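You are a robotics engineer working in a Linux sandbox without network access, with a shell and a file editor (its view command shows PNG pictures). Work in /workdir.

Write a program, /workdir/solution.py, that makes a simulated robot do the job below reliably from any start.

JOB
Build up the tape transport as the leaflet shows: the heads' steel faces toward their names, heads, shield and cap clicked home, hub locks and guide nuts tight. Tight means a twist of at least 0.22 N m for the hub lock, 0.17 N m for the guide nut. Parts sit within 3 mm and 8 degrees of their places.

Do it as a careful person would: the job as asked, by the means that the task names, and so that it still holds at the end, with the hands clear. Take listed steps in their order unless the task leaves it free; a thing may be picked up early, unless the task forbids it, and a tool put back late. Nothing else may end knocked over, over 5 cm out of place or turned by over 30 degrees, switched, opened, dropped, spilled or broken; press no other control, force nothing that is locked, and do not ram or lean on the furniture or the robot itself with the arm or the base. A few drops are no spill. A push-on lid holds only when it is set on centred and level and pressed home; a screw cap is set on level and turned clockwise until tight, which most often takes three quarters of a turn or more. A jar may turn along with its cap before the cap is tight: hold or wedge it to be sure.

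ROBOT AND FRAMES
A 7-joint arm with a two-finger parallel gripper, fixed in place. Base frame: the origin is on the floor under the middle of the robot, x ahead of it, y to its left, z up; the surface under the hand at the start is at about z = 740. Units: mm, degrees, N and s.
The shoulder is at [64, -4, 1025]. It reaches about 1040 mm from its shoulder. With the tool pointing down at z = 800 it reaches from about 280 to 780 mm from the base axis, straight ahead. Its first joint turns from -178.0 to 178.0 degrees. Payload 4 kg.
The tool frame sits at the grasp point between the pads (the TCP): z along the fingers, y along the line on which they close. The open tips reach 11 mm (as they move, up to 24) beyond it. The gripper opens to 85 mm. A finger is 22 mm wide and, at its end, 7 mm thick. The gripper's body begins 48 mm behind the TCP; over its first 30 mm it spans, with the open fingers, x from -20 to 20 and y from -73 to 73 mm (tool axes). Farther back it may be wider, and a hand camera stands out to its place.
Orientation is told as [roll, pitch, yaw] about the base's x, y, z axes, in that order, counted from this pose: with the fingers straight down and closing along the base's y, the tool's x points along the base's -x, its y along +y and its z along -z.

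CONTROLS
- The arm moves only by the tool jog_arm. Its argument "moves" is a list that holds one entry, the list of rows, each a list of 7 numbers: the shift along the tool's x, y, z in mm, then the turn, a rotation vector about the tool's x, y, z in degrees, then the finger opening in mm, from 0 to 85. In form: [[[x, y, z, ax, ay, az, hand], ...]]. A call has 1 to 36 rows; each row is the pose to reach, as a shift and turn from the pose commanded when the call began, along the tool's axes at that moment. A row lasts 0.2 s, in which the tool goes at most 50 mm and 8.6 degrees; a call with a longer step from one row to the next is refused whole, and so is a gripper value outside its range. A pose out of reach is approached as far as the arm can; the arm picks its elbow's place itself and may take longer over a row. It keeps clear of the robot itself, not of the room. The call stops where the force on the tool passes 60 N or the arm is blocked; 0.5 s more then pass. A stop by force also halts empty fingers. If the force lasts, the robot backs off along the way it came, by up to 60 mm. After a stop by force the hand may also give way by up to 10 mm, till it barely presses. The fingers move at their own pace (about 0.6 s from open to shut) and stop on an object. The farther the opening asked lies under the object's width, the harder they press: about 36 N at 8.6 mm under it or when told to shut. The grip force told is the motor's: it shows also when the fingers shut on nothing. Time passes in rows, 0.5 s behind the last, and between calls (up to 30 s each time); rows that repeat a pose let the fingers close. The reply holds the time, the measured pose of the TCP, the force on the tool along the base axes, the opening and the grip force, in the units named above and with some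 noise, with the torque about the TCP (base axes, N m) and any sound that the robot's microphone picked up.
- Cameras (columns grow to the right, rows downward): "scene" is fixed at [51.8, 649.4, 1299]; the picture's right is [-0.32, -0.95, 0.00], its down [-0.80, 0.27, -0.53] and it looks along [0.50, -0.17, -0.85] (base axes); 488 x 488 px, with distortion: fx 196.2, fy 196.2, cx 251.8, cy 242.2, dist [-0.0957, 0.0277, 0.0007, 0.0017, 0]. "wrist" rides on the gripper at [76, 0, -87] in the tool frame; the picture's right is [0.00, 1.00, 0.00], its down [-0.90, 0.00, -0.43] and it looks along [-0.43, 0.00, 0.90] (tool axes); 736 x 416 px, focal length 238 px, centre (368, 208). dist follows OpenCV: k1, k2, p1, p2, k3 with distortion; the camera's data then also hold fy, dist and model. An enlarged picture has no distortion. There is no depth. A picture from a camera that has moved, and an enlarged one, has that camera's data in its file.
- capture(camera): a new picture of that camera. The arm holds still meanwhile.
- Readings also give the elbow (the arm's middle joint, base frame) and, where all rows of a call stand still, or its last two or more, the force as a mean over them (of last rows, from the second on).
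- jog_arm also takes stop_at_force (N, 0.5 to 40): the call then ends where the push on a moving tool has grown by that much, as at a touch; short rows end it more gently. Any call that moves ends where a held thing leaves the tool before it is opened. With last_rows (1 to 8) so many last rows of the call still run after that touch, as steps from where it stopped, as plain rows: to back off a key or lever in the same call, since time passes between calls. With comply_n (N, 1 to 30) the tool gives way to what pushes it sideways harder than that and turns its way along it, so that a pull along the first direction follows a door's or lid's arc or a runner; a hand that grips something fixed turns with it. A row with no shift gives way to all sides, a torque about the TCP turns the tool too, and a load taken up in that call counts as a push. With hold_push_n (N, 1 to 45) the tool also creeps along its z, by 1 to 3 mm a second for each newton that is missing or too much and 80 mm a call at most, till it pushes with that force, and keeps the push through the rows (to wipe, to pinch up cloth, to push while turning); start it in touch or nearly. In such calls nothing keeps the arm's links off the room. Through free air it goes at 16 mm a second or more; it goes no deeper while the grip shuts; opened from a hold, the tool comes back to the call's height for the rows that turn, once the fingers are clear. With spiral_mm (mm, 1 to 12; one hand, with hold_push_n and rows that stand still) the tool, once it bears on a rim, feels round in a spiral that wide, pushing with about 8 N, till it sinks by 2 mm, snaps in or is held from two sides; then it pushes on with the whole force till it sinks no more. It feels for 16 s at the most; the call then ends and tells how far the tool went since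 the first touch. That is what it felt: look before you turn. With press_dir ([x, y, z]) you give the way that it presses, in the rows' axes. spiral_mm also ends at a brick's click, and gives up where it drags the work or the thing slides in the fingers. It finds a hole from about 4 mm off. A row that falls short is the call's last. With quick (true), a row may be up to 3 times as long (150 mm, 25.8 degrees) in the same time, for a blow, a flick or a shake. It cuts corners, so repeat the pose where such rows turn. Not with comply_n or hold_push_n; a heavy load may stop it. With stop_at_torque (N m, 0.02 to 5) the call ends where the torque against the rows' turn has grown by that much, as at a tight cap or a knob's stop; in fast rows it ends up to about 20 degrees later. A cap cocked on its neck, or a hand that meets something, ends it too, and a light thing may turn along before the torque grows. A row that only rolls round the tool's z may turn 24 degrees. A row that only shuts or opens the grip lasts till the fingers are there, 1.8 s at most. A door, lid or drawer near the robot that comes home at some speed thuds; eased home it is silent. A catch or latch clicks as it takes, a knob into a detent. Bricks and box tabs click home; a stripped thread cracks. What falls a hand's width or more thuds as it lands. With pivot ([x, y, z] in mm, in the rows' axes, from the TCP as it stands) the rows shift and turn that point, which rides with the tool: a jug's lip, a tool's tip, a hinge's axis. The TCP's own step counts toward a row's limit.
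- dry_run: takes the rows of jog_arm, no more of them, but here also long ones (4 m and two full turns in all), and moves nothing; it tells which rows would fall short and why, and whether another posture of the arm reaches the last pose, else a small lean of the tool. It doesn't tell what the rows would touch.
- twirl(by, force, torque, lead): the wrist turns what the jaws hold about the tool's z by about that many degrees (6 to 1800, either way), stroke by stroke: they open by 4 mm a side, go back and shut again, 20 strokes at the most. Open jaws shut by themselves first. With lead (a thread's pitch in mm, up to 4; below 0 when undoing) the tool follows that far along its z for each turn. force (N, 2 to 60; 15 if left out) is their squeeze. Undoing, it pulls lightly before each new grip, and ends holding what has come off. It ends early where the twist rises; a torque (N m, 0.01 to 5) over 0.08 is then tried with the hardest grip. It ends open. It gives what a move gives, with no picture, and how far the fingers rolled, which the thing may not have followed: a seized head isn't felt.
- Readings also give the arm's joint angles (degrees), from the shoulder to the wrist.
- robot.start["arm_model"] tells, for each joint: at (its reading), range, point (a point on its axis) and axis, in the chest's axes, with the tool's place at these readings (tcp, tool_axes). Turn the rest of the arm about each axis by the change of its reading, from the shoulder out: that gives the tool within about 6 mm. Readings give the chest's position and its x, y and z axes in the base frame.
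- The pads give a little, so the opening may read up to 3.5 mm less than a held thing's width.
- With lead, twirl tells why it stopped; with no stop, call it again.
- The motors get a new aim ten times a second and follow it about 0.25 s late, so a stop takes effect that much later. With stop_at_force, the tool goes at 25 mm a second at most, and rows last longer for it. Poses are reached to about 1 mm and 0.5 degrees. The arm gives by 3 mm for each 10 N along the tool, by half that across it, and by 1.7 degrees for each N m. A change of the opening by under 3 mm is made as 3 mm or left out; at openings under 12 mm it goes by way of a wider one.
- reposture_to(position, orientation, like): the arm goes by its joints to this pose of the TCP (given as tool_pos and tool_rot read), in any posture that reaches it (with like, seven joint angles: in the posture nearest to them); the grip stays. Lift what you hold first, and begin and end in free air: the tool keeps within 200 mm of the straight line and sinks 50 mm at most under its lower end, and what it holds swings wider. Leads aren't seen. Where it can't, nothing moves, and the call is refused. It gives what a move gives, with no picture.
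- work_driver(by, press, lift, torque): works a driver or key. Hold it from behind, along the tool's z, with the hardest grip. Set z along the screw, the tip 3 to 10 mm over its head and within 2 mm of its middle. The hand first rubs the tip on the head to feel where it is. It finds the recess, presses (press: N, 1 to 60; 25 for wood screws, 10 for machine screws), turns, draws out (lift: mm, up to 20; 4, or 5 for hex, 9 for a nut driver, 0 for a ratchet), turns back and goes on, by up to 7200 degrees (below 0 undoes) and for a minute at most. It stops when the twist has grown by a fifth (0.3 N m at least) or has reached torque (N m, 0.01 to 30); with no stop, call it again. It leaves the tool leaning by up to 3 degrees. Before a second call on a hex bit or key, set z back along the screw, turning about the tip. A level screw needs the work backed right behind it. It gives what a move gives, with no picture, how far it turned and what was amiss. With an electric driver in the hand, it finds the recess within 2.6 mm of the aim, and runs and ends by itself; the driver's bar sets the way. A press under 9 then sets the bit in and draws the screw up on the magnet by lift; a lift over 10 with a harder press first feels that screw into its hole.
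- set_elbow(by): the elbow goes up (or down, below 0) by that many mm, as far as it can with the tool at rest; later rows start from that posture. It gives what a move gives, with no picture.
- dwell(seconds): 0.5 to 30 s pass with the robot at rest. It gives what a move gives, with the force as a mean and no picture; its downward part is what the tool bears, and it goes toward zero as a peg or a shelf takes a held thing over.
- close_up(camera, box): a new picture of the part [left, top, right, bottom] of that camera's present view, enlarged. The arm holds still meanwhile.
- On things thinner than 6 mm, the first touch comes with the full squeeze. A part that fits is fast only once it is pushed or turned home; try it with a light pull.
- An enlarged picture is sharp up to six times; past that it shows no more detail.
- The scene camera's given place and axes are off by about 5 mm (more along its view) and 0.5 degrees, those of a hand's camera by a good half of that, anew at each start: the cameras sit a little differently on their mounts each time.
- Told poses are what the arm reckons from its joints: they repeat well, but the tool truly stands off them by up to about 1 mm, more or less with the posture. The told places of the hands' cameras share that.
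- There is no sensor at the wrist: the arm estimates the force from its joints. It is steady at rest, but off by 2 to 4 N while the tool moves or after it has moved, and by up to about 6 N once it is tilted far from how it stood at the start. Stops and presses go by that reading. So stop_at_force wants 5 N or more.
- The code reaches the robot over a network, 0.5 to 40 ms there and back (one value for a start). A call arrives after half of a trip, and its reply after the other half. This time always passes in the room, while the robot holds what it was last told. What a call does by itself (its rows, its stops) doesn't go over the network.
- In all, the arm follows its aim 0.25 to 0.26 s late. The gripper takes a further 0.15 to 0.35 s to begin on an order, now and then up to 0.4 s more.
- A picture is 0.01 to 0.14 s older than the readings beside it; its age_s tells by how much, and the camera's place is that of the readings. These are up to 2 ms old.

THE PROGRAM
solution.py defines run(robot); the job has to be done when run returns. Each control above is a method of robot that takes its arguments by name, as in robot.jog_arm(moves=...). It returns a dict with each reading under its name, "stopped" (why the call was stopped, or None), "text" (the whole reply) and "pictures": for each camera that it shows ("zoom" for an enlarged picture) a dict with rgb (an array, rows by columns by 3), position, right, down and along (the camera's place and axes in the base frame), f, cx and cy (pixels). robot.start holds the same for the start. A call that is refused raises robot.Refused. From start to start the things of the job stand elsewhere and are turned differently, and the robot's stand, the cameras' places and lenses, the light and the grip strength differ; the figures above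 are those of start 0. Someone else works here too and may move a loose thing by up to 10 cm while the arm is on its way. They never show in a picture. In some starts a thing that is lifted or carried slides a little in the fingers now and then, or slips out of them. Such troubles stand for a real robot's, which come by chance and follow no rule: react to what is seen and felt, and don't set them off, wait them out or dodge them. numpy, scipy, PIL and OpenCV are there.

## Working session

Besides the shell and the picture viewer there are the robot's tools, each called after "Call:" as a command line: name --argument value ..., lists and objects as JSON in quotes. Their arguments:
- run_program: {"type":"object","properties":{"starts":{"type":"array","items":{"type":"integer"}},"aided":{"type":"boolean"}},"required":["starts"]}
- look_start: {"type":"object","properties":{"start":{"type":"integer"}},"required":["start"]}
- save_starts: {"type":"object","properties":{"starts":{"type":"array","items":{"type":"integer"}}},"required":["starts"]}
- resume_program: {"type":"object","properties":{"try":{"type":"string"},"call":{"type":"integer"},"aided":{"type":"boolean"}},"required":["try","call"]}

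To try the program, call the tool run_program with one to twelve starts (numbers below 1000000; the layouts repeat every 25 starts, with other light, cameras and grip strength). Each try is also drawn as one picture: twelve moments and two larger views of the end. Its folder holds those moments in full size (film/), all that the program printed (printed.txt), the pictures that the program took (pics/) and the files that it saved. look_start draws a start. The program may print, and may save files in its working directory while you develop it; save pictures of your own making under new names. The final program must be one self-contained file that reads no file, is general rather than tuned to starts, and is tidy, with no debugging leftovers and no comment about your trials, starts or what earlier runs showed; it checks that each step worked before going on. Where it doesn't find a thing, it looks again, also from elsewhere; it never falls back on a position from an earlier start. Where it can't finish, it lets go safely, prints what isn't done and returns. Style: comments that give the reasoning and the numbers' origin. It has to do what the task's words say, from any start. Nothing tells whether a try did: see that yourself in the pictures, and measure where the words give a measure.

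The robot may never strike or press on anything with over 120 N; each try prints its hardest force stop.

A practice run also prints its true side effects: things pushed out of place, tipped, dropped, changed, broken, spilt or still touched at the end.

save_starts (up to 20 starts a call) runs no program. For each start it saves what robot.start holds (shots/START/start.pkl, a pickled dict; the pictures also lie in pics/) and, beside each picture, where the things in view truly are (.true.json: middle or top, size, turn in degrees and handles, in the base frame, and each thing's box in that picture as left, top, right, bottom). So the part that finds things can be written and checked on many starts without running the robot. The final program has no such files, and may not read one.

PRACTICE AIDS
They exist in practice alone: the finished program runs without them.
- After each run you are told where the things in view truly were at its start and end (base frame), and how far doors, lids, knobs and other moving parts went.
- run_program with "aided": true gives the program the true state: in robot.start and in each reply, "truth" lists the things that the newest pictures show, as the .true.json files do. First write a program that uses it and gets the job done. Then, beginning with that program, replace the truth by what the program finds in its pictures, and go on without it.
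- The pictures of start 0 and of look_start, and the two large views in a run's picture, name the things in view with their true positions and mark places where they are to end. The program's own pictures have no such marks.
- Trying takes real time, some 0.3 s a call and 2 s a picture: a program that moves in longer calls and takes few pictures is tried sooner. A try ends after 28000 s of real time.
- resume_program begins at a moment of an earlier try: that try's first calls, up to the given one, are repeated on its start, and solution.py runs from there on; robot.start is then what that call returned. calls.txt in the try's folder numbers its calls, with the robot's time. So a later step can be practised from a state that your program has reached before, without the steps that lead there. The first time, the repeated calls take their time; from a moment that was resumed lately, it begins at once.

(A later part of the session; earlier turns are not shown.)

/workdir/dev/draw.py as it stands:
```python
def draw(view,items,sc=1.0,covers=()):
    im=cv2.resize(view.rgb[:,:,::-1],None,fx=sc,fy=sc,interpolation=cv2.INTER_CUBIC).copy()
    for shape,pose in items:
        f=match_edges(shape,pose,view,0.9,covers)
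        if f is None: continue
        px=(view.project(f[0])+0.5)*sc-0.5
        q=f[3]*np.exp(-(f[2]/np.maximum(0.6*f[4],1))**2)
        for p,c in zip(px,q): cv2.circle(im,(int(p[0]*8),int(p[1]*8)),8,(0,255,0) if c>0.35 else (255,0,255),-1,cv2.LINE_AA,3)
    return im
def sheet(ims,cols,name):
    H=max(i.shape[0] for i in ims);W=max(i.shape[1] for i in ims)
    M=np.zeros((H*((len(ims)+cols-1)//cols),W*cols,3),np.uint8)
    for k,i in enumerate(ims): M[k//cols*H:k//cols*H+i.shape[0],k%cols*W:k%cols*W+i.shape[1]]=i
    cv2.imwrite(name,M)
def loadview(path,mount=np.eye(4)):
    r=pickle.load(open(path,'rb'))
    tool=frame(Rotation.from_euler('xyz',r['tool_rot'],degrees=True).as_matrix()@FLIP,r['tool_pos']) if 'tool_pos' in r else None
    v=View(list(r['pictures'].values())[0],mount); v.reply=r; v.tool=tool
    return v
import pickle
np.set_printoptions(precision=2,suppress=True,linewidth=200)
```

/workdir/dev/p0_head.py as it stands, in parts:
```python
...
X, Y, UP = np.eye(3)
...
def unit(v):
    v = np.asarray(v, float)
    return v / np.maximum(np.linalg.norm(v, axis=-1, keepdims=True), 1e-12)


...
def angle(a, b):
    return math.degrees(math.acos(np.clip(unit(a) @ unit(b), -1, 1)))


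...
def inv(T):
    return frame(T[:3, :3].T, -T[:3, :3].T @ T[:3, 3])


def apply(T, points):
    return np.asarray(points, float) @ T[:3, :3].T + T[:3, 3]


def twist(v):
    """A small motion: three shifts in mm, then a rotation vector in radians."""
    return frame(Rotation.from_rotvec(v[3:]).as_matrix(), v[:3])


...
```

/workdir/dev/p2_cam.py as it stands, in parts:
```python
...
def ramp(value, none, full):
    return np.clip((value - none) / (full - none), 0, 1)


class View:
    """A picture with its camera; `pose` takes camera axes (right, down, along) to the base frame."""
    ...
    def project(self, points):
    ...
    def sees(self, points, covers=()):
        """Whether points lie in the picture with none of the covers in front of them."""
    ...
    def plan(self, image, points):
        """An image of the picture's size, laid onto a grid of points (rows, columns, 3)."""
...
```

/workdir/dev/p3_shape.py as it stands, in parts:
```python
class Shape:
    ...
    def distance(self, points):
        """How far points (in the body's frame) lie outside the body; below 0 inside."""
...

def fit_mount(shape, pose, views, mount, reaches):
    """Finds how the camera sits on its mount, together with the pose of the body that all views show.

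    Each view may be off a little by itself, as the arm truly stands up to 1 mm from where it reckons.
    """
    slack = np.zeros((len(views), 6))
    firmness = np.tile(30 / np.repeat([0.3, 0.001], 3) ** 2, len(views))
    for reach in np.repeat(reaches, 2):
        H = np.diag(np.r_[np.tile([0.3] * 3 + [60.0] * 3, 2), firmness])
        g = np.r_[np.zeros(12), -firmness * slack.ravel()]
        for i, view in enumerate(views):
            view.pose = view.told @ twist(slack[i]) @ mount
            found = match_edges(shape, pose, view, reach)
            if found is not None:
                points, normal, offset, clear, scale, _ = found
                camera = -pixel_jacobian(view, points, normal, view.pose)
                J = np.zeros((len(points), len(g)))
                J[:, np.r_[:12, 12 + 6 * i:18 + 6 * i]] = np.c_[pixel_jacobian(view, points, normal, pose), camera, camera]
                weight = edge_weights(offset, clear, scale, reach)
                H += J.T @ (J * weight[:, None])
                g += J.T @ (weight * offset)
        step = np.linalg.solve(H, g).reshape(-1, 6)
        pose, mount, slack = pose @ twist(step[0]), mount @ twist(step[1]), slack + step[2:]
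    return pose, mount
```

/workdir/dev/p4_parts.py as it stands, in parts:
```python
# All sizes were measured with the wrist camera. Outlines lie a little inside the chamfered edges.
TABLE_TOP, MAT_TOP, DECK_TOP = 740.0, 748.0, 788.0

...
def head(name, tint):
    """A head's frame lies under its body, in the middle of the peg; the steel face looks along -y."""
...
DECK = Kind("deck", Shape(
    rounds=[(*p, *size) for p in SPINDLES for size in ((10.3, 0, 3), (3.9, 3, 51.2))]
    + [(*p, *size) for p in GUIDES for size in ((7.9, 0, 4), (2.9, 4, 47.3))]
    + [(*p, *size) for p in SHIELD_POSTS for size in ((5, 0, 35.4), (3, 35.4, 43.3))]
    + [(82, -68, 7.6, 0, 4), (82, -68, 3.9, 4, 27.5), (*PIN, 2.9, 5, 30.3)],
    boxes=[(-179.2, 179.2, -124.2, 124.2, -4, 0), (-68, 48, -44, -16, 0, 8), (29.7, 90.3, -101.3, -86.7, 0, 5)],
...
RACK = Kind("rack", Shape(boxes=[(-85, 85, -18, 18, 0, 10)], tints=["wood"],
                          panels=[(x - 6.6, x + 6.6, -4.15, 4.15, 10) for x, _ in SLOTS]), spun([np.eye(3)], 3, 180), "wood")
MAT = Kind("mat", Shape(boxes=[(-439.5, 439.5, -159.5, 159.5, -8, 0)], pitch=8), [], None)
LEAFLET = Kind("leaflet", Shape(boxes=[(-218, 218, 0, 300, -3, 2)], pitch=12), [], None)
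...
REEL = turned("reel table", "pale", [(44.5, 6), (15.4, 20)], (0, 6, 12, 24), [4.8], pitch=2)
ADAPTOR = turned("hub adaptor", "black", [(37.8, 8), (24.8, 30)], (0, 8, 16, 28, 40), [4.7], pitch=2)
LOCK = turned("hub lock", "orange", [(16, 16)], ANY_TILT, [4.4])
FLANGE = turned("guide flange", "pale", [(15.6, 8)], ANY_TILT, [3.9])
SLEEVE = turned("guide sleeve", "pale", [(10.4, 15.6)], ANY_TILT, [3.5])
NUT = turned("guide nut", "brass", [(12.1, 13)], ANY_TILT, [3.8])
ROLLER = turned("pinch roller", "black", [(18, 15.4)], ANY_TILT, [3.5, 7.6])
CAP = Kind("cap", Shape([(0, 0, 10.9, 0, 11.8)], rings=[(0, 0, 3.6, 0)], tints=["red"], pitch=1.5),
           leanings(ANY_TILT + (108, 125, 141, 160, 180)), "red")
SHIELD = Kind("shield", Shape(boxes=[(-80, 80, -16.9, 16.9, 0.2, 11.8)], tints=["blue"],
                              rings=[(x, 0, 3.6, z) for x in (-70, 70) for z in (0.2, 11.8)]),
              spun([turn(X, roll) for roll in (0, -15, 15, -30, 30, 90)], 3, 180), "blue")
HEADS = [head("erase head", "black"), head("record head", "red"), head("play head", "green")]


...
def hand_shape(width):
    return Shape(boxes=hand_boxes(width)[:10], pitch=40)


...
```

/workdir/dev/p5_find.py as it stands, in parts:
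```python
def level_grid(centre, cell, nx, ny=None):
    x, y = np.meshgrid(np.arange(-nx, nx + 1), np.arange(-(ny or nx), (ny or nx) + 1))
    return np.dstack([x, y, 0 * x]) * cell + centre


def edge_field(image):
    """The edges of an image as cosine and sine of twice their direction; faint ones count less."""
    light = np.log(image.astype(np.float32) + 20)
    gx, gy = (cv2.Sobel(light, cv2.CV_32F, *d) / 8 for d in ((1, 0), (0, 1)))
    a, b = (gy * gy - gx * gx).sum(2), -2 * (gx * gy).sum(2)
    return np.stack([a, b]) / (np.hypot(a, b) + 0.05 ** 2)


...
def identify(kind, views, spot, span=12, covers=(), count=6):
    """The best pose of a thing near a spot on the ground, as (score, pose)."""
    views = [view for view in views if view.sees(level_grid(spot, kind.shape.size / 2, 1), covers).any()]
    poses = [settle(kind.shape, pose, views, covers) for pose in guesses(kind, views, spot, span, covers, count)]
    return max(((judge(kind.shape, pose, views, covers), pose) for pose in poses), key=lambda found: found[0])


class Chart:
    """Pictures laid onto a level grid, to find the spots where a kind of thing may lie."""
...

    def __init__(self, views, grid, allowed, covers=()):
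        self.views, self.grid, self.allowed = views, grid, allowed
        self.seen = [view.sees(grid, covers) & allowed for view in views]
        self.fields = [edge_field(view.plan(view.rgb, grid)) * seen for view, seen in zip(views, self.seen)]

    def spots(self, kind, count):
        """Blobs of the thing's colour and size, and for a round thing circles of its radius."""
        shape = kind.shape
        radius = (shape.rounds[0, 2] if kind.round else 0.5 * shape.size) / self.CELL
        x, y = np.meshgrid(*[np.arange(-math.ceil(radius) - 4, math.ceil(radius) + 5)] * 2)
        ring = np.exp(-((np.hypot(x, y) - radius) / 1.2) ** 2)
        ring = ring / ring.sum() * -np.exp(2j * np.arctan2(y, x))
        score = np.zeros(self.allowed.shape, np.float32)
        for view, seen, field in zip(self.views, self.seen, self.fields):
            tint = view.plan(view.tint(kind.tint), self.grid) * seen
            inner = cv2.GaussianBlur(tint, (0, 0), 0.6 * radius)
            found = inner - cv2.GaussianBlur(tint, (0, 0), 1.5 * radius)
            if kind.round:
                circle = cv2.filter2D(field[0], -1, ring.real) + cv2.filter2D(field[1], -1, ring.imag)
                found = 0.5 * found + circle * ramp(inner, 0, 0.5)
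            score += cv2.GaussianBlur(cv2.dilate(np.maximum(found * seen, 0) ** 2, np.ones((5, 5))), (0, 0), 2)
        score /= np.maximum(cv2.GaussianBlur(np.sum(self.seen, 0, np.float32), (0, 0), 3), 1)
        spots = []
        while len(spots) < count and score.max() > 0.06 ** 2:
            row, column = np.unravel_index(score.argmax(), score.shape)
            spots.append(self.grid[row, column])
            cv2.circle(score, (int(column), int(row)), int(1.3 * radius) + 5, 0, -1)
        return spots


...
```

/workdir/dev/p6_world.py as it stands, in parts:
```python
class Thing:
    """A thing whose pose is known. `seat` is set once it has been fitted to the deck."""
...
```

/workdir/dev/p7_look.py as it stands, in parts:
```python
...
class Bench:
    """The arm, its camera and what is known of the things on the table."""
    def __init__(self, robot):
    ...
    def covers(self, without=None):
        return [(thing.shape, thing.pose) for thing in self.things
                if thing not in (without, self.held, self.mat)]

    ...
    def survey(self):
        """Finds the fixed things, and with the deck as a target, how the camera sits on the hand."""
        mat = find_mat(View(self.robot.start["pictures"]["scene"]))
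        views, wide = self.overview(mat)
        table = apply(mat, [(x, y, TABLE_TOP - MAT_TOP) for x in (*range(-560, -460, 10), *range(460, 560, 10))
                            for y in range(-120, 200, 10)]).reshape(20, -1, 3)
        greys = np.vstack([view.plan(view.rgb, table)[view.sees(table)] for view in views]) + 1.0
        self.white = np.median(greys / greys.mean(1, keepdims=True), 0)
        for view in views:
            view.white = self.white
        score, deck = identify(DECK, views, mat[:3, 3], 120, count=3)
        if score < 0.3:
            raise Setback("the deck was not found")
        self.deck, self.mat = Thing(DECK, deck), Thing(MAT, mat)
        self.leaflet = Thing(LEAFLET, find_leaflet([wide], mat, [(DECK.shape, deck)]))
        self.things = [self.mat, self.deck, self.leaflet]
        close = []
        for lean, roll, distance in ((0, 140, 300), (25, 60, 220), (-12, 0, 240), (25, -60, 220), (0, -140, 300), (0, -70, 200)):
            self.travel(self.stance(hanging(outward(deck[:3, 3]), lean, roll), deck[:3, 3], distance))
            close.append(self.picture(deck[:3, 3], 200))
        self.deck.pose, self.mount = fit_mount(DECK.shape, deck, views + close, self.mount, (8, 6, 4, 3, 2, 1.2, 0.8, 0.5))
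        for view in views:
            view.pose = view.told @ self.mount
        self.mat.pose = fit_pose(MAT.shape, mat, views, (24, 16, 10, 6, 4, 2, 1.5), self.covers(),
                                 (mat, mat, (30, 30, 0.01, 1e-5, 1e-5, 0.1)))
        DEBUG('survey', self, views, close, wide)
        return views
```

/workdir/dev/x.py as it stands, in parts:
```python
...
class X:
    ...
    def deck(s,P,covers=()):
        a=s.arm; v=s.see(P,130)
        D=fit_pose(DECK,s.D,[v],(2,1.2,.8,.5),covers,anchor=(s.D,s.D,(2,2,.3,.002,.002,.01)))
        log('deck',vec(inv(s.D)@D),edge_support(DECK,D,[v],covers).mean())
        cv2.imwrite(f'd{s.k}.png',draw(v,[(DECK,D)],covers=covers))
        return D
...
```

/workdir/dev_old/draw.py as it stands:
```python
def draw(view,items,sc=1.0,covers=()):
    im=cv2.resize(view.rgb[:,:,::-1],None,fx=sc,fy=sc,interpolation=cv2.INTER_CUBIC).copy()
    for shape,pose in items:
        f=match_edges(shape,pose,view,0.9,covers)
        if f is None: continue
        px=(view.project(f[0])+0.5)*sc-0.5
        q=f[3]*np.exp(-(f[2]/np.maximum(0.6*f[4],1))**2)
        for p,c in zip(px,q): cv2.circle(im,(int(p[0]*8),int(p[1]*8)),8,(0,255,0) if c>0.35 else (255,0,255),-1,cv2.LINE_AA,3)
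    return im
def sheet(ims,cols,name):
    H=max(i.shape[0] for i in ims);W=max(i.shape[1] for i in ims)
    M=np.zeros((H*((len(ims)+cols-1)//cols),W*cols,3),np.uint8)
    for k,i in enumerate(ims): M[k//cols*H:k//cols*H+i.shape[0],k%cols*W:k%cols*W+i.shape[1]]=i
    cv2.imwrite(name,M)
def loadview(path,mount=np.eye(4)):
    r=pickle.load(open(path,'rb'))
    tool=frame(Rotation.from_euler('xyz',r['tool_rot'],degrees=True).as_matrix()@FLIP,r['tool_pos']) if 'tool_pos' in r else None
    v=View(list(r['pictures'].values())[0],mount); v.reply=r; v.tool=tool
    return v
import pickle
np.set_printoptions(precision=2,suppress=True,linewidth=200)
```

Call:
run_program --starts '[2,5,7,9,12,13,16,19]'

```text
start 2: the program ran to its end; ended at 57 s after 31 calls; force stops 0; side effects: none; picture: runs/021_start2/film.png
truly, at the start (base frame, mm): transport deck middle [436.0, 342.0, 791.0], turned 45.0 degrees; reel table middle [311.0, 587.0, 758.0], turned -45.0 degrees; hub adaptor middle [248.0, 670.0, 763.0], turned -33.0 degrees; guide flange middle [264.0, 480.0, 752.0], turned -127.0 degrees; guide flange middle [129.0, 580.0, 752.0], turned 144.0 degrees; guide sleeve middle [209.0, 588.0, 756.0], turned 171.0 degrees; reel table middle [670.0, 307.0, 758.0], turned 36.0 degrees; hub adaptor middle [754.0, 144.0, 763.0], turned -45.0 degrees; guide flange middle [589.0, 223.0, 752.0], turned 126.0 degrees; guide flange middle [880.0, 136.0, 744.0], turned 154.0 degrees; guide sleeve middle [840.0, 205.0, 748.0], turned -118.0 degrees; pinch roller middle [648.0, 37.0, 756.0], turned 144.0 degrees; hub lock middle [40.0, 550.0, 756.0], turned -28.0 degrees; guide nut middle [173.0, 622.0, 754.0], turned -158.0 degrees; hub lock middle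 [787.0, 25.0, 748.0], turned -57.0 degrees; guide nut middle [776.0, 219.0, 751.0], turned 47.0 degrees
truly, at the end (base frame, mm): transport deck middle [436.0, 342.0, 791.0], turned 45.0 degrees; reel table middle [311.0, 587.0, 758.0], turned -45.0 degrees; hub adaptor middle [248.0, 670.0, 763.0], turned -33.0 degrees; guide flange middle [264.0, 480.0, 752.0], turned -127.0 degrees; guide flange middle [129.0, 580.0, 752.0], turned 144.0 degrees; guide sleeve middle [209.0, 588.0, 756.0], turned 171.0 degrees; reel table middle [670.0, 307.0, 758.0], turned 36.0 degrees; hub adaptor middle [754.0, 144.0, 763.0], turned -45.0 degrees; guide flange middle [589.0, 223.0, 752.0], turned 126.0 degrees; guide flange middle [880.0, 136.0, 744.0], turned 154.0 degrees; guide sleeve middle [840.0, 205.0, 748.0], turned -118.0 degrees; pinch roller middle [648.0, 37.0, 756.0], turned 144.0 degrees; hub lock middle [40.0, 550.0, 756.0], turned -28.0 degrees; guide nut middle [173.0, 622.0, 754.0], turned -158.0 degrees; hub lock middle [787.0, 25.0, 748.0], turned -57.0 degrees; guide nut middle [776.0, 219.0, 751.0], turned 47.0 degrees

start 5: the program ran to its end; ended at 56 s after 29 calls; force stops 0; side effects: none; picture: runs/021_start5/film.png
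truly, at the start (base frame, mm): transport deck middle [452.0, 344.0, 791.0], turned -128.0 degrees; reel table middle [346.0, 552.0, 758.0], turned -45.0 degrees; hub adaptor middle [266.0, 650.0, 763.0], turned -58.0 degrees; guide flange middle [304.0, 464.0, 752.0], turned 148.0 degrees; guide flange middle [216.0, 507.0, 752.0], turned -84.0 degrees; guide sleeve middle [207.0, 438.0, 756.0], turned 127.0 degrees; reel table middle [707.0, 191.0, 758.0], turned -45.0 degrees; hub adaptor middle [790.0, 108.0, 763.0], turned -45.0 degrees; guide flange middle [754.0, 294.0, 744.0], turned -138.0 degrees; guide flange middle [723.0, 52.0, 752.0], turned 6.0 degrees; guide sleeve middle [901.0, 136.0, 748.0], turned -120.0 degrees; pinch roller middle [757.0, -77.0, 748.0], turned -37.0 degrees; hub lock middle [177.0, 614.0, 756.0], turned -107.0 degrees; guide nut middle [108.0, 581.0, 753.0], turned -64.0 degrees; hub lock middle [822.0, -37.0, 748.0], turned -84.0 degrees; guide nut middle [665.0, 29.0, 754.0], turned -45.0 degrees
truly, at the end (base frame, mm): transport deck middle [452.0, 344.0, 791.0], turned -128.0 degrees; reel table middle [346.0, 552.0, 758.0], turned -45.0 degrees; hub adaptor middle [266.0, 650.0, 763.0], turned -58.0 degrees; guide flange middle [304.0, 464.0, 752.0], turned 148.0 degrees; guide flange middle [216.0, 507.0, 752.0], turned -84.0 degrees; guide sleeve middle [207.0, 438.0, 756.0], turned 127.0 degrees; reel table middle [707.0, 191.0, 758.0], turned -45.0 degrees; hub adaptor middle [790.0, 108.0, 763.0], turned -45.0 degrees; guide flange middle [754.0, 294.0, 744.0], turned -138.0 degrees; guide flange middle [723.0, 52.0, 752.0], turned 6.0 degrees; guide sleeve middle [901.0, 136.0, 748.0], turned -120.0 degrees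; pinch roller middle [757.0, -77.0, 748.0], turned -37.0 degrees; hub lock middle [177.0, 614.0, 756.0], turned -107.0 degrees; guide nut middle [108.0, 581.0, 753.0], turned -64.0 degrees; hub lock middle [822.0, -37.0, 748.0], turned -84.0 degrees; guide nut middle [665.0, 29.0, 754.0], turned -45.0 degrees

start 7: the program ran to its end; ended at 54 s after 29 calls; force stops 0; side effects: none; picture: runs/021_start7/film.png
truly, at the start (base frame, mm): transport deck middle [424.0, 410.0, 794.0], turned -45.0 degrees; reel table middle [311.0, 658.0, 758.0], turned -45.0 degrees; hub adaptor middle [225.0, 770.0, 763.0], turned 6.0 degrees; guide flange middle [108.0, 764.0, 744.0], turned -126.0 degrees; guide flange middle [213.0, 631.0, 752.0], turned -45.0 degrees; guide sleeve middle [180.0, 559.0, 756.0], turned -87.0 degrees; reel table middle [672.0, 297.0, 758.0], turned -45.0 degrees; hub adaptor middle [839.0, 218.0, 762.0], turned -143.0 degrees; guide flange middle [757.0, 374.0, 744.0], turned 67.0 degrees; guide flange middle [743.0, 236.0, 752.0], turned -135.0 degrees; guide sleeve middle [784.0, 109.0, 748.0], turned -108.0 degrees; pinch roller middle [747.0, 33.0, 748.0], turned -80.0 degrees; hub lock middle [189.0, 677.0, 756.0], turned 138.0 degrees; guide nut middle [126.0, 658.0, 754.0], turned -20.0 degrees; hub lock middle [694.0, 168.0, 756.0], turned 104.0 degrees; guide nut middle [671.0, 57.0, 754.0], turned -156.0 degrees
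truly, at the end (base frame, mm): transport deck middle [424.0, 410.0, 794.0], turned -45.0 degrees; reel table middle [311.0, 658.0, 758.0], turned -45.0 degrees; hub adaptor middle [225.0, 770.0, 763.0], turned 6.0 degrees; guide flange middle [108.0, 764.0, 744.0], turned -126.0 degrees; guide flange middle [213.0, 631.0, 752.0], turned -45.0 degrees; guide sleeve middle [180.0, 559.0, 756.0], turned -87.0 degrees; reel table middle [672.0, 297.0, 758.0], turned -45.0 degrees; hub adaptor middle [839.0, 218.0, 762.0], turned -143.0 degrees; guide flange middle [757.0, 374.0, 744.0], turned 67.0 degrees; guide flange middle [743.0, 236.0, 752.0], turned -135.0 degrees; guide sleeve middle [784.0, 109.0, 748.0], turned -108.0 degrees; pinch roller middle [747.0, 33.0, 748.0], turned -80.0 degrees; hub lock middle [189.0, 677.0, 756.0], turned 138.0 degrees; guide nut middle [126.0, 658.0, 754.0], turned -20.0 degrees; hub lock middle [694.0, 168.0, 756.0], turned 104.0 degrees; guide nut middle [671.0, 57.0, 754.0], turned -156.0 degrees

start 9: the program ran to its end; ended at 53 s after 29 calls; force stops 0; side effects: none; picture: runs/021_start9/film.png
truly, at the start (base frame, mm): transport deck middle [423.0, 417.0, 794.0], turned 53.0 degrees; reel table middle [320.0, 684.0, 758.0], turned 106.0 degrees; hub adaptor middle [193.0, 776.0, 763.0], turned -45.0 degrees; guide flange middle [213.0, 593.0, 752.0], turned 139.0 degrees; guide flange middle [173.0, 626.0, 752.0], turned 120.0 degrees; guide sleeve middle [19.0, 727.0, 750.0], turned -136.0 degrees; reel table middle [636.0, 332.0, 758.0], turned -45.0 degrees; hub adaptor middle [844.0, 260.0, 755.0], turned 131.0 degrees; guide flange middle [611.0, 40.0, 751.0], turned -16.0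 degrees; guide flange middle [708.0, 133.0, 750.0], turned -143.0 degrees; guide sleeve middle [611.0, 247.0, 756.0], turned -65.0 degrees; pinch roller middle [648.0, 203.0, 756.0], turned -168.0 degrees; hub lock middle [84.0, 725.0, 756.0], turned -23.0 degrees; guide nut middle [109.0, 639.0, 754.0], turned -15.0 degrees; hub lock middle [692.0, 276.0, 756.0], turned -28.0 degrees; guide nut middle [703.0, 54.0, 746.0], turned 122.0 degrees
truly, at the end (base frame, mm): transport deck middle [423.0, 417.0, 794.0], turned 53.0 degrees; reel table middle [320.0, 684.0, 758.0], turned 106.0 degrees; hub adaptor middle [193.0, 776.0, 763.0], turned -45.0 degrees; guide flange middle [213.0, 593.0, 752.0], turned 139.0 degrees; guide flange middle [173.0, 626.0, 752.0], turned 120.0 degrees; guide sleeve middle [19.0, 727.0, 750.0], turned -136.0 degrees; reel table middle [636.0, 332.0, 758.0], turned -45.0 degrees; hub adaptor middle [844.0, 260.0, 755.0], turned 131.0 degrees; guide flange middle [611.0, 40.0, 751.0], turned -16.0 degrees; guide flange middle [708.0, 133.0, 750.0], turned -143.0 degrees; guide sleeve middle [611.0, 247.0, 756.0], turned -65.0 degrees; pinch roller middle [648.0, 203.0, 756.0], turned -168.0 degrees; hub lock middle [84.0, 725.0, 756.0], turned -23.0 degrees; guide nut middle [109.0, 639.0, 754.0], turned -15.0 degrees; hub lock middle [692.0, 276.0, 756.0], turned -28.0 degrees; guide nut middle [703.0, 54.0, 746.0], turned 122.0 degrees

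start 12: the program ran to its end; ended at 62 s after 33 calls; force stops 0; side effects: none; picture: runs/021_start12/film.png
truly, at the start (base frame, mm): transport deck middle [528.0, 83.0, 791.0], turned 178.0 degrees; reel table middle [585.0, 395.0, 758.0], turned -90.0 degrees; hub adaptor middle [590.0, 540.0, 763.0], turned -43.0 degrees; guide flange middle [464.0, 370.0, 752.0], turned 39.0 degrees; guide flange middle [365.0, 587.0, 750.0], turned -35.0 degrees; guide sleeve middle [458.0, 430.0, 756.0], turned 84.0 degrees; reel table middle [585.0, -115.0, 758.0], turned -90.0 degrees; hub adaptor middle [646.0, -302.0, 761.0], turned -129.0 degrees; guide flange middle [715.0, -87.0, 744.0], turned -149.0 degrees; guide flange middle [506.0, -352.0, 744.0], turned -53.0 degrees; guide sleeve middle [592.0, -207.0, 756.0], turned -160.0 degrees; pinch roller middle [425.0, -347.0, 748.0], turned -146.0 degrees; hub lock middle [501.0, 488.0, 756.0], turned -140.0 degrees; guide nut middle [421.0, 469.0, 754.0], turned -162.0 degrees; hub lock middle [435.0, -193.0, 756.0], turned 17.0 degrees; guide nut middle [543.0, -200.0, 754.0], turned 98.0 degrees
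truly, at the end (base frame, mm): transport deck middle [528.0, 83.0, 791.0], turned 178.0 degrees; reel table middle [585.0, 395.0, 758.0], turned -90.0 degrees; hub adaptor middle [590.0, 540.0, 763.0], turned -43.0 degrees; guide flange middle [464.0, 370.0, 752.0], turned 39.0 degrees; reel table middle [585.0, -115.0, 758.0], turned -90.0 degrees; hub adaptor middle [646.0, -302.0, 761.0], turned -129.0 degrees; guide flange middle [715.0, -87.0, 744.0], turned -149.0 degrees; guide flange middle [506.0, -352.0, 744.0], turned -53.0 degrees; guide sleeve middle [592.0, -207.0, 756.0], turned -160.0 degrees; pinch roller middle [425.0, -347.0, 748.0], turned -146.0 degrees; hub lock middle [501.0, 488.0, 756.0], turned -140.0 degrees; hub lock middle [435.0, -193.0, 756.0], turned 17.0 degrees; guide nut middle [543.0, -200.0, 754.0], turned 98.0 degrees; black erase head middle [457.0, 560.0, 758.0], turned -43.0 degrees; red record head middle [594.0, 303.0, 758.0], turned -78.0 degrees; green play head middle [414.0, 561.0, 758.0], turned -120.0 degrees

start 13: the program ran to its end; ended at 60 s after 29 calls; force stops 0; side effects: none; picture: runs/021_start13/film.png
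truly, at the start (base frame, mm): transport deck middle [520.0, 366.0, 794.0], turned -42.0 degrees; reel table middle [382.0, 587.0, 758.0], turned -45.0 degrees; hub adaptor middle [308.0, 688.0, 763.0], turned -102.0 degrees; guide flange middle [307.0, 467.0, 752.0], turned -150.0 degrees; guide flange middle [272.0, 579.0, 752.0], turned -71.0 degrees; guide sleeve middle [133.0, 598.0, 756.0], turned 152.0 degrees; reel table middle [794.0, 265.0, 758.0], turned 43.0 degrees; hub adaptor middle [825.0, 144.0, 763.0], turned -45.0 degrees; guide flange middle [657.0, 127.0, 752.0], turned -174.0 degrees; guide flange middle [914.0, 63.0, 744.0], turned 56.0 degrees; guide sleeve middle [891.0, 178.0, 752.0], turned 137.0 degrees; pinch roller middle [761.0, -24.0, 755.0], turned -178.0 degrees; hub lock middle [113.0, 553.0, 756.0], turned -58.0 degrees; guide nut middle [199.0, 647.0, 754.0], turned -165.0 degrees; hub lock middle [736.0, 177.0, 756.0], turned -15.0 degrees; guide nut middle [822.0, -40.0, 746.0], turned -16.0 degrees
truly, at the end (base frame, mm): transport deck middle [520.0, 366.0, 794.0], turned -42.0 degrees; reel table middle [382.0, 587.0, 758.0], turned -45.0 degrees; hub adaptor middle [308.0, 688.0, 763.0], turned -102.0 degrees; guide flange middle [307.0, 467.0, 752.0], turned -150.0 degrees; guide flange middle [272.0, 579.0, 752.0], turned -71.0 degrees; guide sleeve middle [133.0, 598.0, 756.0], turned 152.0 degrees; reel table middle [794.0, 265.0, 758.0], turned 43.0 degrees; hub adaptor middle [825.0, 144.0, 763.0], turned -45.0 degrees; guide flange middle [657.0, 127.0, 752.0], turned -174.0 degrees; guide flange middle [914.0, 63.0, 744.0], turned 56.0 degrees; pinch roller middle [761.0, -24.0, 755.0], turned -178.0 degrees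; hub lock middle [113.0, 553.0, 756.0], turned -58.0 degrees; guide nut middle [199.0, 647.0, 754.0], turned -165.0 degrees; hub lock middle [736.0, 177.0, 756.0], turned -15.0 degrees; black erase head middle [255.0, 522.0, 758.0], turned 153.0 degrees; red record head middle [228.0, 355.0, 752.0], turned -150.0 degrees

start 16: the program ran to its end; ended at 51 s after 27 calls; force stops 0; side effects: none; picture: runs/021_start16/film.png
truly, at the start (base frame, mm): transport deck middle [424.0, 339.0, 794.0], turned -45.0 degrees; reel table middle [311.0, 587.0, 758.0], turned -45.0 degrees; hub adaptor middle [230.0, 688.0, 763.0], turned -69.0 degrees; guide flange middle [231.0, 490.0, 752.0], turned -140.0 degrees; guide flange middle [213.0, 560.0, 752.0], turned -45.0 degrees; guide sleeve middle [82.0, 587.0, 756.0], turned -169.0 degrees; reel table middle [672.0, 226.0, 758.0], turned -45.0 degrees; hub adaptor middle [853.0, 189.0, 755.0], turned -22.0 degrees; guide flange middle [732.0, 315.0, 744.0], turned 130.0 degrees; guide flange middle [748.0, 47.0, 752.0], turned 33.0 degrees; guide sleeve middle [790.0, 57.0, 750.0], turned -143.0 degrees; pinch roller middle [625.0, 103.0, 756.0], turned -74.0 degrees; hub lock middle [114.0, 645.0, 756.0], turned 109.0 degrees; guide nut middle [141.0, 519.0, 754.0], turned -176.0 degrees; hub lock middle [677.0, 68.0, 756.0], turned -24.0 degrees; guide nut middle [723.0, -63.0, 746.0], turned -74.0 degrees
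truly, at the end (base frame, mm): transport deck middle [424.0, 339.0, 794.0], turned -45.0 degrees; reel table middle [311.0, 587.0, 758.0], turned -45.0 degrees; hub adaptor middle [230.0, 688.0, 763.0], turned -69.0 degrees; guide flange middle [231.0, 490.0, 752.0], turned -140.0 degrees; guide flange middle [213.0, 560.0, 752.0], turned -45.0 degrees; guide sleeve middle [82.0, 587.0, 756.0], turned -169.0 degrees; reel table middle [672.0, 226.0, 758.0], turned -45.0 degrees; hub adaptor middle [853.0, 189.0, 755.0], turned -22.0 degrees; guide flange middle [732.0, 315.0, 744.0], turned 130.0 degrees; guide flange middle [748.0, 47.0, 752.0], turned 33.0 degrees; guide sleeve middle [790.0, 57.0, 750.0], turned -143.0 degrees; pinch roller middle [625.0, 103.0, 756.0], turned -74.0 degrees; hub lock middle [114.0, 645.0, 756.0], turned 109.0 degrees; guide nut middle [141.0, 519.0, 754.0], turned -176.0 degrees; hub lock middle [677.0, 68.0, 756.0], turned -24.0 degrees; black erase head middle [166.0, 606.0, 758.0], turned 14.0 degrees

start 19: the program ran to its end; ended at 54 s after 29 calls; force stops 0; side effects: none; picture: runs/021_start19/film.png
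truly, at the start (base frame, mm): transport deck middle [460.0, 375.0, 794.0], turned -45.0 degrees; reel table middle [346.0, 622.0, 758.0], turned -45.0 degrees; hub adaptor middle [294.0, 707.0, 763.0], turned 44.0 degrees; guide flange middle [298.0, 546.0, 752.0], turned -45.0 degrees; guide flange middle [54.0, 599.0, 750.0], turned 34.0 degrees; guide sleeve middle [109.0, 631.0, 756.0], turned -5.0 degrees; reel table middle [707.0, 262.0, 758.0], turned -45.0 degrees; hub adaptor middle [878.0, 207.0, 760.0], turned -99.0 degrees; guide flange middle [598.0, 215.0, 752.0], turned 43.0 degrees; guide flange middle [791.0, 140.0, 752.0], turned 30.0 degrees; guide sleeve middle [604.0, 137.0, 756.0], turned -100.0 degrees; pinch roller middle [749.0, 37.0, 755.0], turned -102.0 degrees; hub lock middle [194.0, 654.0, 756.0], turned -45.0 degrees; guide nut middle [135.0, 684.0, 751.0], turned -136.0 degrees; hub lock middle [688.0, 124.0, 756.0], turned -131.0 degrees; guide nut middle [674.0, 55.0, 754.0], turned 156.0 degrees
truly, at the end (base frame, mm): transport deck middle [460.0, 375.0, 794.0], turned -45.0 degrees; reel table middle [346.0, 622.0, 758.0], turned -45.0 degrees; hub adaptor middle [294.0, 707.0, 763.0], turned 44.0 degrees; guide flange middle [298.0, 546.0, 752.0], turned -45.0 degrees; guide flange middle [54.0, 599.0, 750.0], turned 34.0 degrees; guide sleeve middle [109.0, 631.0, 756.0], turned -5.0 degrees; reel table middle [707.0, 262.0, 758.0], turned -45.0 degrees; hub adaptor middle [878.0, 207.0, 760.0], turned -99.0 degrees; guide flange middle [598.0, 215.0, 752.0], turned 43.0 degrees; guide flange middle [791.0, 140.0, 752.0], turned 30.0 degrees; guide sleeve middle [604.0, 137.0, 756.0], turned -100.0 degrees; pinch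 roller middle [749.0, 37.0, 755.0], turned -102.0 degrees; hub lock middle [194.0, 654.0, 756.0], turned -45.0 degrees; guide nut middle [135.0, 684.0, 751.0], turned -136.0 degrees; hub lock middle [688.0, 124.0, 756.0], turned -131.0 degrees; guide nut middle [674.0, 55.0, 754.0], turned 156.0 degrees
```

```bash
cd /workdir; grep -H deck runs/021*/log.txt; grep -c SHORT runs/021*/log.txt
```

```text
runs/021_start12/log.txt:deck [527.68  82.1  783.91   2.24   0.19 178.25] mount [ 0.53 -1.34  2.92 -0.25 -0.07  0.21] t 61.7
runs/021_start13/log.txt:deck [520.22 365.33 787.83  -0.21   0.09 -42.01] mount [-1.05  0.53  0.09  0.05  0.04  0.13] t 60.1
runs/021_start16/log.txt:deck [424.61 339.29 788.3    0.01  -0.06 -45.06] mount [ 1.64 -3.08  0.25 -0.33 -0.25  0.25] t 51.2
runs/021_start19/log.txt:deck [459.77 375.76 788.67   0.03  -0.05 -45.01] mount [2.32 1.93 0.09 0.13 0.23 0.03] t 53.7
runs/021_start2/log.txt:deck [435.5  341.75 783.96  -0.54   1.27  44.51] mount [-2.75 -1.4   1.93 -0.15 -0.29  0.27] t 57.4
runs/021_start5/log.txt:deck [ 453.02  343.37  785.3    -1.41   -0.71 -127.57] mount [-1.81 -3.43  1.44 -0.05 -0.17  0.09] t 55.5
runs/021_start7/log.txt:deck [425.43 411.64 786.26   0.04   0.01 -44.97] mount [ 0.42 -1.29  7.76 -0.38  0.16 -0.14] t 53.7
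runs/021_start9/log.txt:deck [423.88 417.15 789.     0.05   0.    53.27] mount [-1.08 -0.49 -1.3   0.15 -0.07 -0.19] t 53.4
runs/021_start12/log.txt:3
runs/021_start13/log.txt:1
runs/021_start16/log.txt:1
runs/021_start19/log.txt:2
runs/021_start2/log.txt:3
runs/021_start5/log.txt:2
runs/021_start7/log.txt:2
runs/021_start9/log.txt:2
```

```bash
cd /workdir; python - <<'E'
p='/workdir/dev/p3_shape.py'; s=open(p).read()
s=s.replace('''def fit_mount(shape, pose, views, mount, reaches):''','''def fit_mount(shape, pose, views, mount, reaches, height=None):''')
s=s.replace('''    Each view may be off a little by itself, as the arm truly stands up to 1 mm from where it reckons.
''','''    Each view may be off a little by itself, as the arm truly stands up to 1 mm from where it reckons.
    Views from above tell little of the camera's place along its axis; the body's `height` settles that.
''')
s=s.replace('''        for i, view in enumerate(views):
            view.pose = view.told @ twist(slack[i]) @ mount
''','''        if height is not None:
            H[2, 2] += 1500
            g[2] += 1500 * (height - pose[2, 3])
        for i, view in enumerate(views):
            view.pose = view.told @ twist(slack[i]) @ mount
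''')
open(p,'w').write(s)

p='/workdir/dev/p7_look.py'; s=open(p).read()
s=s.replace('''        self.deck.pose, self.mount = fit_mount(DECK.shape, deck, views + close, self.mount, (8, 6, 4, 3, 2, 1.2, 0.8, 0.5))
''','''        deck, mount = fit_mount(DECK.shape, deck, views + close, self.mount, (8, 6, 4, 3, 2, 1.2))
        height = DECK_TOP - (MAT_TOP - TABLE_TOP) / 2 * (angle(deck[:3, 2], UP) > 0.7)      # tilted: two feet off the mat
        self.deck.pose, self.mount = fit_mount(DECK.shape, deck, views + close, mount, (1.2, 0.8, 0.5), height)
''')
s=s.rstrip('\n')+'''

    def ground(self, points):
        """The points, set down on the deck, the mat or the table."""
        z = np.full(points.shape[:-1], TABLE_TOP)
        for thing in (self.mat, self.deck):
            local = apply(inv(thing.pose), np.concatenate([points[..., :2], z[..., None]], -1))
            z = np.where((np.abs(local[..., :2]) < thing.shape.boxes[0, [1, 3]]).all(-1), z - local[..., 2], z)
        return np.concatenate([points[..., :2], z[..., None]], -1)

    def overlaps(self, kind, pose):
        points = apply(pose, kind.shape.skin[:, :3])
        return any((thing.shape.distance(apply(inv(thing.pose), points)) < -1.5).mean() > 0.12
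                   for thing in self.things if thing.kind in STOCK and thing is not self.held
                   and np.linalg.norm(thing.middle - pose[:3, 3]) < thing.shape.size + 2 * kind.shape.size)

    def lacking(self, kind):
        return STOCK[kind] - sum(thing.kind is kind for thing in self.things)

    def take_stock(self, views):
        """Looks in these pictures for the things whose places are not known, large ones first."""
        chart = Chart(views, self.ground(apply(self.mat.pose, level_grid((10, 45, 0), Chart.CELL, 290, 125))) + 8 * UP)
        doubtful = []
        for kind in STOCK:
            for spot in chart.spots(kind, self.lacking(kind) + 4, self.covers()) if self.lacking(kind) else ():
                found = identify(kind, views, self.ground(spot), max(12, 0.3 * kind.shape.size), self.covers(), 3)
                DEBUG('cand', kind, found)
                if found[0] > (0.45 if kind.shape.size > 35 else 0.66) and not self.overlaps(kind, found[1]):
                    self.things.append(Thing(kind, found[1], found[0]))
                    if not self.lacking(kind):
                        break
                else:
                    doubtful.append(Thing(kind, found[1], found[0]))
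        for thing in sorted(doubtful, key=lambda thing: -thing.score):
            if thing.score > 0.25 and self.lacking(thing.kind) and not self.overlaps(thing.kind, thing.pose):
                self.things.append(thing)


'''
open(p,'w').write(s)

p='/workdir/dev/p4_parts.py'; s=open(p).read()
s=s.replace('''HEADS = [head("erase head", "black"), head("record head", "red"), head("play head", "green")]
''','''ERASE, RECORD, PLAY = head("erase head", "black"), head("record head", "red"), head("play head", "green")
STOCK = {RACK: 1, SHIELD: 1, REEL: 2, ADAPTOR: 2, ROLLER: 1, LOCK: 2, FLANGE: 4, NUT: 2, SLEEVE: 2, RECORD: 1, CAP: 1,
         PLAY: 1, ERASE: 1}
''').replace('740.0, 748.0, 788.0','740.0, 748.0, 788.3')
open(p,'w').write(s)

p='/workdir/dev/p5_find.py'; s=open(p).read()
a=s.index('    def __init__(self, views, grid, allowed'); b=s.index('        spots = []\n')
s=s[:a]+'''    def __init__(self, views, grid):
        self.views, self.grid = views, grid
        self.fields = [edge_field(view.plan(view.rgb, grid)) for view in views]
        self.seen, self.known = [view.sees(grid) for view in views], 0

    def spots(self, kind, count, covers):
        """Blobs of the thing's colour and size, and for a round thing circles of its radius."""
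        for view, seen in zip(self.views, self.seen):
            seen[seen] = view.sees(self.grid[seen], covers[self.known:])
        self.known = len(covers)
        shape = kind.shape
        radius = (shape.rounds[0, 2] if kind.round else 0.5 * shape.size) / self.CELL
        x, y = np.meshgrid(*[np.arange(-math.ceil(radius) - 4, math.ceil(radius) + 5)] * 2)
        ring = np.exp(-((np.hypot(x, y) - radius) / 1.2) ** 2)
        ring = ring / ring.sum() * -np.exp(2j * np.arctan2(y, x))
        score = np.zeros(self.grid.shape[:2], np.float32)
        for view, seen, field in zip(self.views, self.seen, self.fields):
            seen = cv2.erode(seen.astype(np.float32), np.ones((3, 3)))
            tint = view.plan(view.tint(kind.tint), self.grid) * seen
            inner = cv2.GaussianBlur(tint, (0, 0), 0.6 * radius)
            found = inner - cv2.GaussianBlur(tint, (0, 0), 1.5 * radius) / (cv2.GaussianBlur(seen, (0, 0), 1.5 * radius) + 0.01)
            if kind.round:
                circle = cv2.filter2D(field[0] * seen, -1, ring.real) + cv2.filter2D(field[1] * seen, -1, ring.imag)
                found = 0.5 * found + circle * ramp(inner, 0, 0.5)
            score += cv2.GaussianBlur(cv2.dilate(np.maximum(found * seen, 0) ** 2, np.ones((5, 5))), (0, 0), 2)
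        score /= np.maximum(cv2.GaussianBlur(np.sum(self.seen, 0, np.float32), (0, 0), 3), 1)
'''+s[b:]
open(p,'w').write(s)
E
cat > dev/lib0.py <<'E'
import glob,time,sys,os,pickle,json
for f in sorted(glob.glob('/workdir/dev/p[0-9]_*.py'))+['/workdir/dev/draw.py']: exec(compile(open(f).read(),f,'exec'))
np.set_printoptions(precision=2,suppress=True,linewidth=200)
def vec(T): return np.r_[T[:3,3],Rotation.from_matrix(T[:3,:3]).as_rotvec(degrees=True)]
def DEBUG(*a): pass
def unpack(d,mount,white,w=85):
    v=View(d,mount,white); v.covers=[(hand_shape(d.get('w',w)),d['hand'])]; return v
def bench(st):
    S=pickle.load(open(glob.glob(f'/workdir/runs/02[01]_start{st}/survey.pkl')[0],'rb'))
    class R: start=pickle.load(open(f'/workdir/shots/{st}/start.pkl','rb'))
    b=Bench(R); b.mount,b.white=S['mount'],S['white']
    b.deck,b.mat,b.leaflet=Thing(DECK,S['deck']),Thing(MAT,S['mat']),Thing(LEAFLET,S['leaflet']); b.things=[b.mat,b.deck,b.leaflet]
    return b,[unpack(d,b.mount,b.white) for d in S['views']],[unpack(d,b.mount,b.white) for d in S['close']]
def truth(st): return json.load(open(f'/workdir/shots/{st}/pics/000_scene.true.json'))['things']
def crop(V,t,half=45,n=130,cov=()):
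    v=max(V,key=lambda v:v.sees(level_grid(t.middle,15,1),cov).sum()+0.1*unit(v.pose[:3,3]-t.middle)[2])
    c=v.project(t.middle); r=max(half,t.shape.size*1.1)*0.6*v.f/np.linalg.norm(v.pose[:3,3]-t.middle); k=n/2/r
    im=draw(v,[(t.shape,t.pose)],k); im=cv2.getRectSubPix(im,(n,n),tuple(map(float,(c+.5)*k)))
    cv2.putText(im,f'{t.kind.name[:8]} {t.score:.2f}',(2,12),0,0.42,(0,255,255),1); return im
E
cat > dev/t.py <<'E'
exec(open('dev/lib0.py').read())
ims=[]
for st in map(int,sys.argv[1:]):
    b,V,C=bench(st); tr=truth(st); t=time.time(); cands=[]
    def DEBUG(tag,kind,f): cands.append(Thing(kind,f[1],f[0]))
    b.take_stock(V); txt=''
    for x in b.things[3:]:
        e=[np.linalg.norm(x.middle-y['centre']) for y in tr if y['name']==x.kind.name]
        txt+=f' {x.kind.name.split()[-1 if "head" not in x.kind.name else 0][:4]} {x.score:.2f}'+(f'({min(e):.0f})' if e else '')
    rej=[f'{c.kind.name} {c.score:.2f}' for c in cands if c.score>0.35 and not any(np.linalg.norm(c.middle-x.middle)<15 and c.kind is x.kind for x in b.things)]
    print(st,round(time.time()-t),'s',txt,'\n   lacking',[k.name for k in STOCK if b.lacking(k)],'rejected',rej)
    row=[crop(V,x) for x in b.things if x.kind in (ERASE,RECORD,PLAY,CAP,SHIELD,SLEEVE)]; ims+=row+[row[0]*0]*(7-len(row))
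    pickle.dump([(x.kind.name,x.pose) for x in b.things[3:]],open(f'dev/things{st}.pkl','wb'))
sheet(ims,14,'view/a.png')
E
python dev/t.py 0 2 5 7 9 12 13 16 19
```

```text
0 21 s  rack 0.84 shie 0.84 tabl 0.69(2) tabl 0.74(1) adap 0.62(7) adap 0.50(7) roll 0.74(4) lock 0.76(1) flan 0.88(6) flan 0.70(1) flan 0.71(1) flan 0.67(1) nut 0.89(1) nut 0.75(2) slee 0.66(1) slee 0.81(4) cap 0.67 lock 0.65(2) eras 0.58 reco 0.55 
   lacking ['play head'] rejected ['erase head 0.42']
2 28 s  rack 0.80 shie 0.69 tabl 0.68(1) tabl 0.67(1) adap 0.56(5) adap 0.47(6) roll 0.79(6) lock 0.70(2) lock 0.85(2) flan 0.67(1) flan 0.74(4) nut 0.68(1) nut 0.69(4) slee 0.66(7) flan 0.64(1) cap 0.61 flan 0.61(157) slee 0.57(1) reco 0.47 play 0.44 eras 0.44 
   lacking [] rejected ['guide flange 0.59', 'guide sleeve 0.51', 'cap 0.44', 'cap 0.38', 'cap 0.35', 'cap 0.36', 'erase head 0.40']
5 25 s  rack 0.84 shie 0.72 tabl 0.80(1) tabl 0.80(1) adap 0.64(2) adap 0.56(5) roll 0.88(3) lock 0.77(2) lock 0.72(1) flan 0.84(3) flan 0.80(1) flan 0.76(1) flan 0.76(1) nut 0.71(1) slee 0.72(1) slee 0.75(2) cap 0.70 eras 0.54 nut 0.53(336) play 0.51 reco 0.47 
   lacking [] rejected ['guide nut 0.47', 'guide nut 0.46', 'guide nut 0.51', 'guide nut 0.52', 'erase head 0.47', 'erase head 0.36']
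7 18 s  rack 0.79 shie 0.56 tabl 0.81(2) tabl 0.79(3) adap 0.73(4) adap 0.71(4) roll 0.90(4) lock 0.75(4) lock 0.83(3) flan 0.97(5) flan 0.80(2) flan 0.84(4) flan 0.76(3) nut 0.79(2) nut 0.86(3) slee 0.75(4) slee 0.71(3) reco 0.70 cap 0.69 play 0.69 eras 0.57 
   lacking [] rejected ['erase head 0.38', 'erase head 0.42']
9 27 s  rack 0.75 shie 0.61 tabl 0.76(2) tabl 0.75(2) adap 0.69(2) adap 0.54(5) roll 0.78(3) lock 0.76(1) flan 0.74(1) flan 0.73(1) nut 0.77(2) slee 0.69(1) cap 0.64 flan 0.61(216) reco 0.60 lock 0.59(3) slee 0.56(7) flan 0.55(172) nut 0.53(358) eras 0.42 
   lacking ['play head'] rejected ['guide flange 0.54', 'guide nut 0.47', 'guide nut 0.49', 'guide nut 0.49', 'guide nut 0.35', 'guide sleeve 0.51', 'guide sleeve 0.39', 'guide sleeve 0.50', 'cap 0.43', 'cap 0.37', 'erase head 0.41']
12 32 s  rack 0.61 shie 0.67 tabl 0.70(1) tabl 0.62(2) adap 0.62(4) adap 0.61(5) roll 0.85(7) lock 0.68(2) lock 0.92(2) flan 0.73(3) slee 0.89(4) cap 0.71 flan 0.66(2) flan 0.64(2) play 0.60 nut 0.59(2) slee 0.59(3) nut 0.55(248) eras 0.53 flan 0.51(13) reco 0.48 
   lacking [] rejected ['guide nut 0.48', 'guide nut 0.50', 'guide nut 0.50', 'guide sleeve 0.38', 'erase head 0.37', 'erase head 0.40', 'erase head 0.38']
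13 23 s  rack 0.81 shie 0.84 tabl 0.78(1) tabl 0.52(2) adap 0.58(3) adap 0.69(7) roll 0.76(6) lock 0.92(8) lock 0.66(1) flan 0.80(1) flan 0.81(2) flan 0.81(2) flan 0.76(2) nut 0.81(1) nut 0.80(2) slee 0.95(9) slee 0.85(4) cap 0.75 reco 0.65 eras 0.46 play 0.31 
   lacking [] rejected ['erase head 0.43', 'erase head 0.45', 'erase head 0.41', 'erase head 0.37']
16 24 s  rack 0.75 shie 0.80 tabl 0.74(0) tabl 0.77(1) adap 0.75(0) adap 0.77(6) roll 0.72(1) lock 0.73(2) lock 0.67(2) flan 0.85(3) flan 0.77(1) flan 0.76(1) nut 0.83(2) slee 0.96(8) cap 0.69 play 0.71 flan 0.65(1) nut 0.58(347) eras 0.57 slee 0.53(2) reco 0.50 
   lacking [] rejected ['guide nut 0.47', 'guide nut 0.50', 'guide nut 0.52', 'guide nut 0.35', 'guide sleeve 0.35', 'guide sleeve 0.46', 'record head 0.35', 'erase head 0.40', 'erase head 0.38']
19 27 s  rack 0.78 shie 0.87 tabl 0.82(2) tabl 0.78(1) adap 0.75(1) adap 0.74(7) roll 0.68(2) lock 0.81(2) lock 0.73(2) flan 0.92(2) flan 0.79(1) flan 0.78(1) flan 0.71(6) nut 0.96(1) nut 0.74(2) slee 0.69(1) slee 0.95(8) cap 0.63 reco 0.59 play 0.56 eras 0.48 
   lacking [] rejected ['cap 0.46', 'erase head 0.47', 'erase head 0.35']
```

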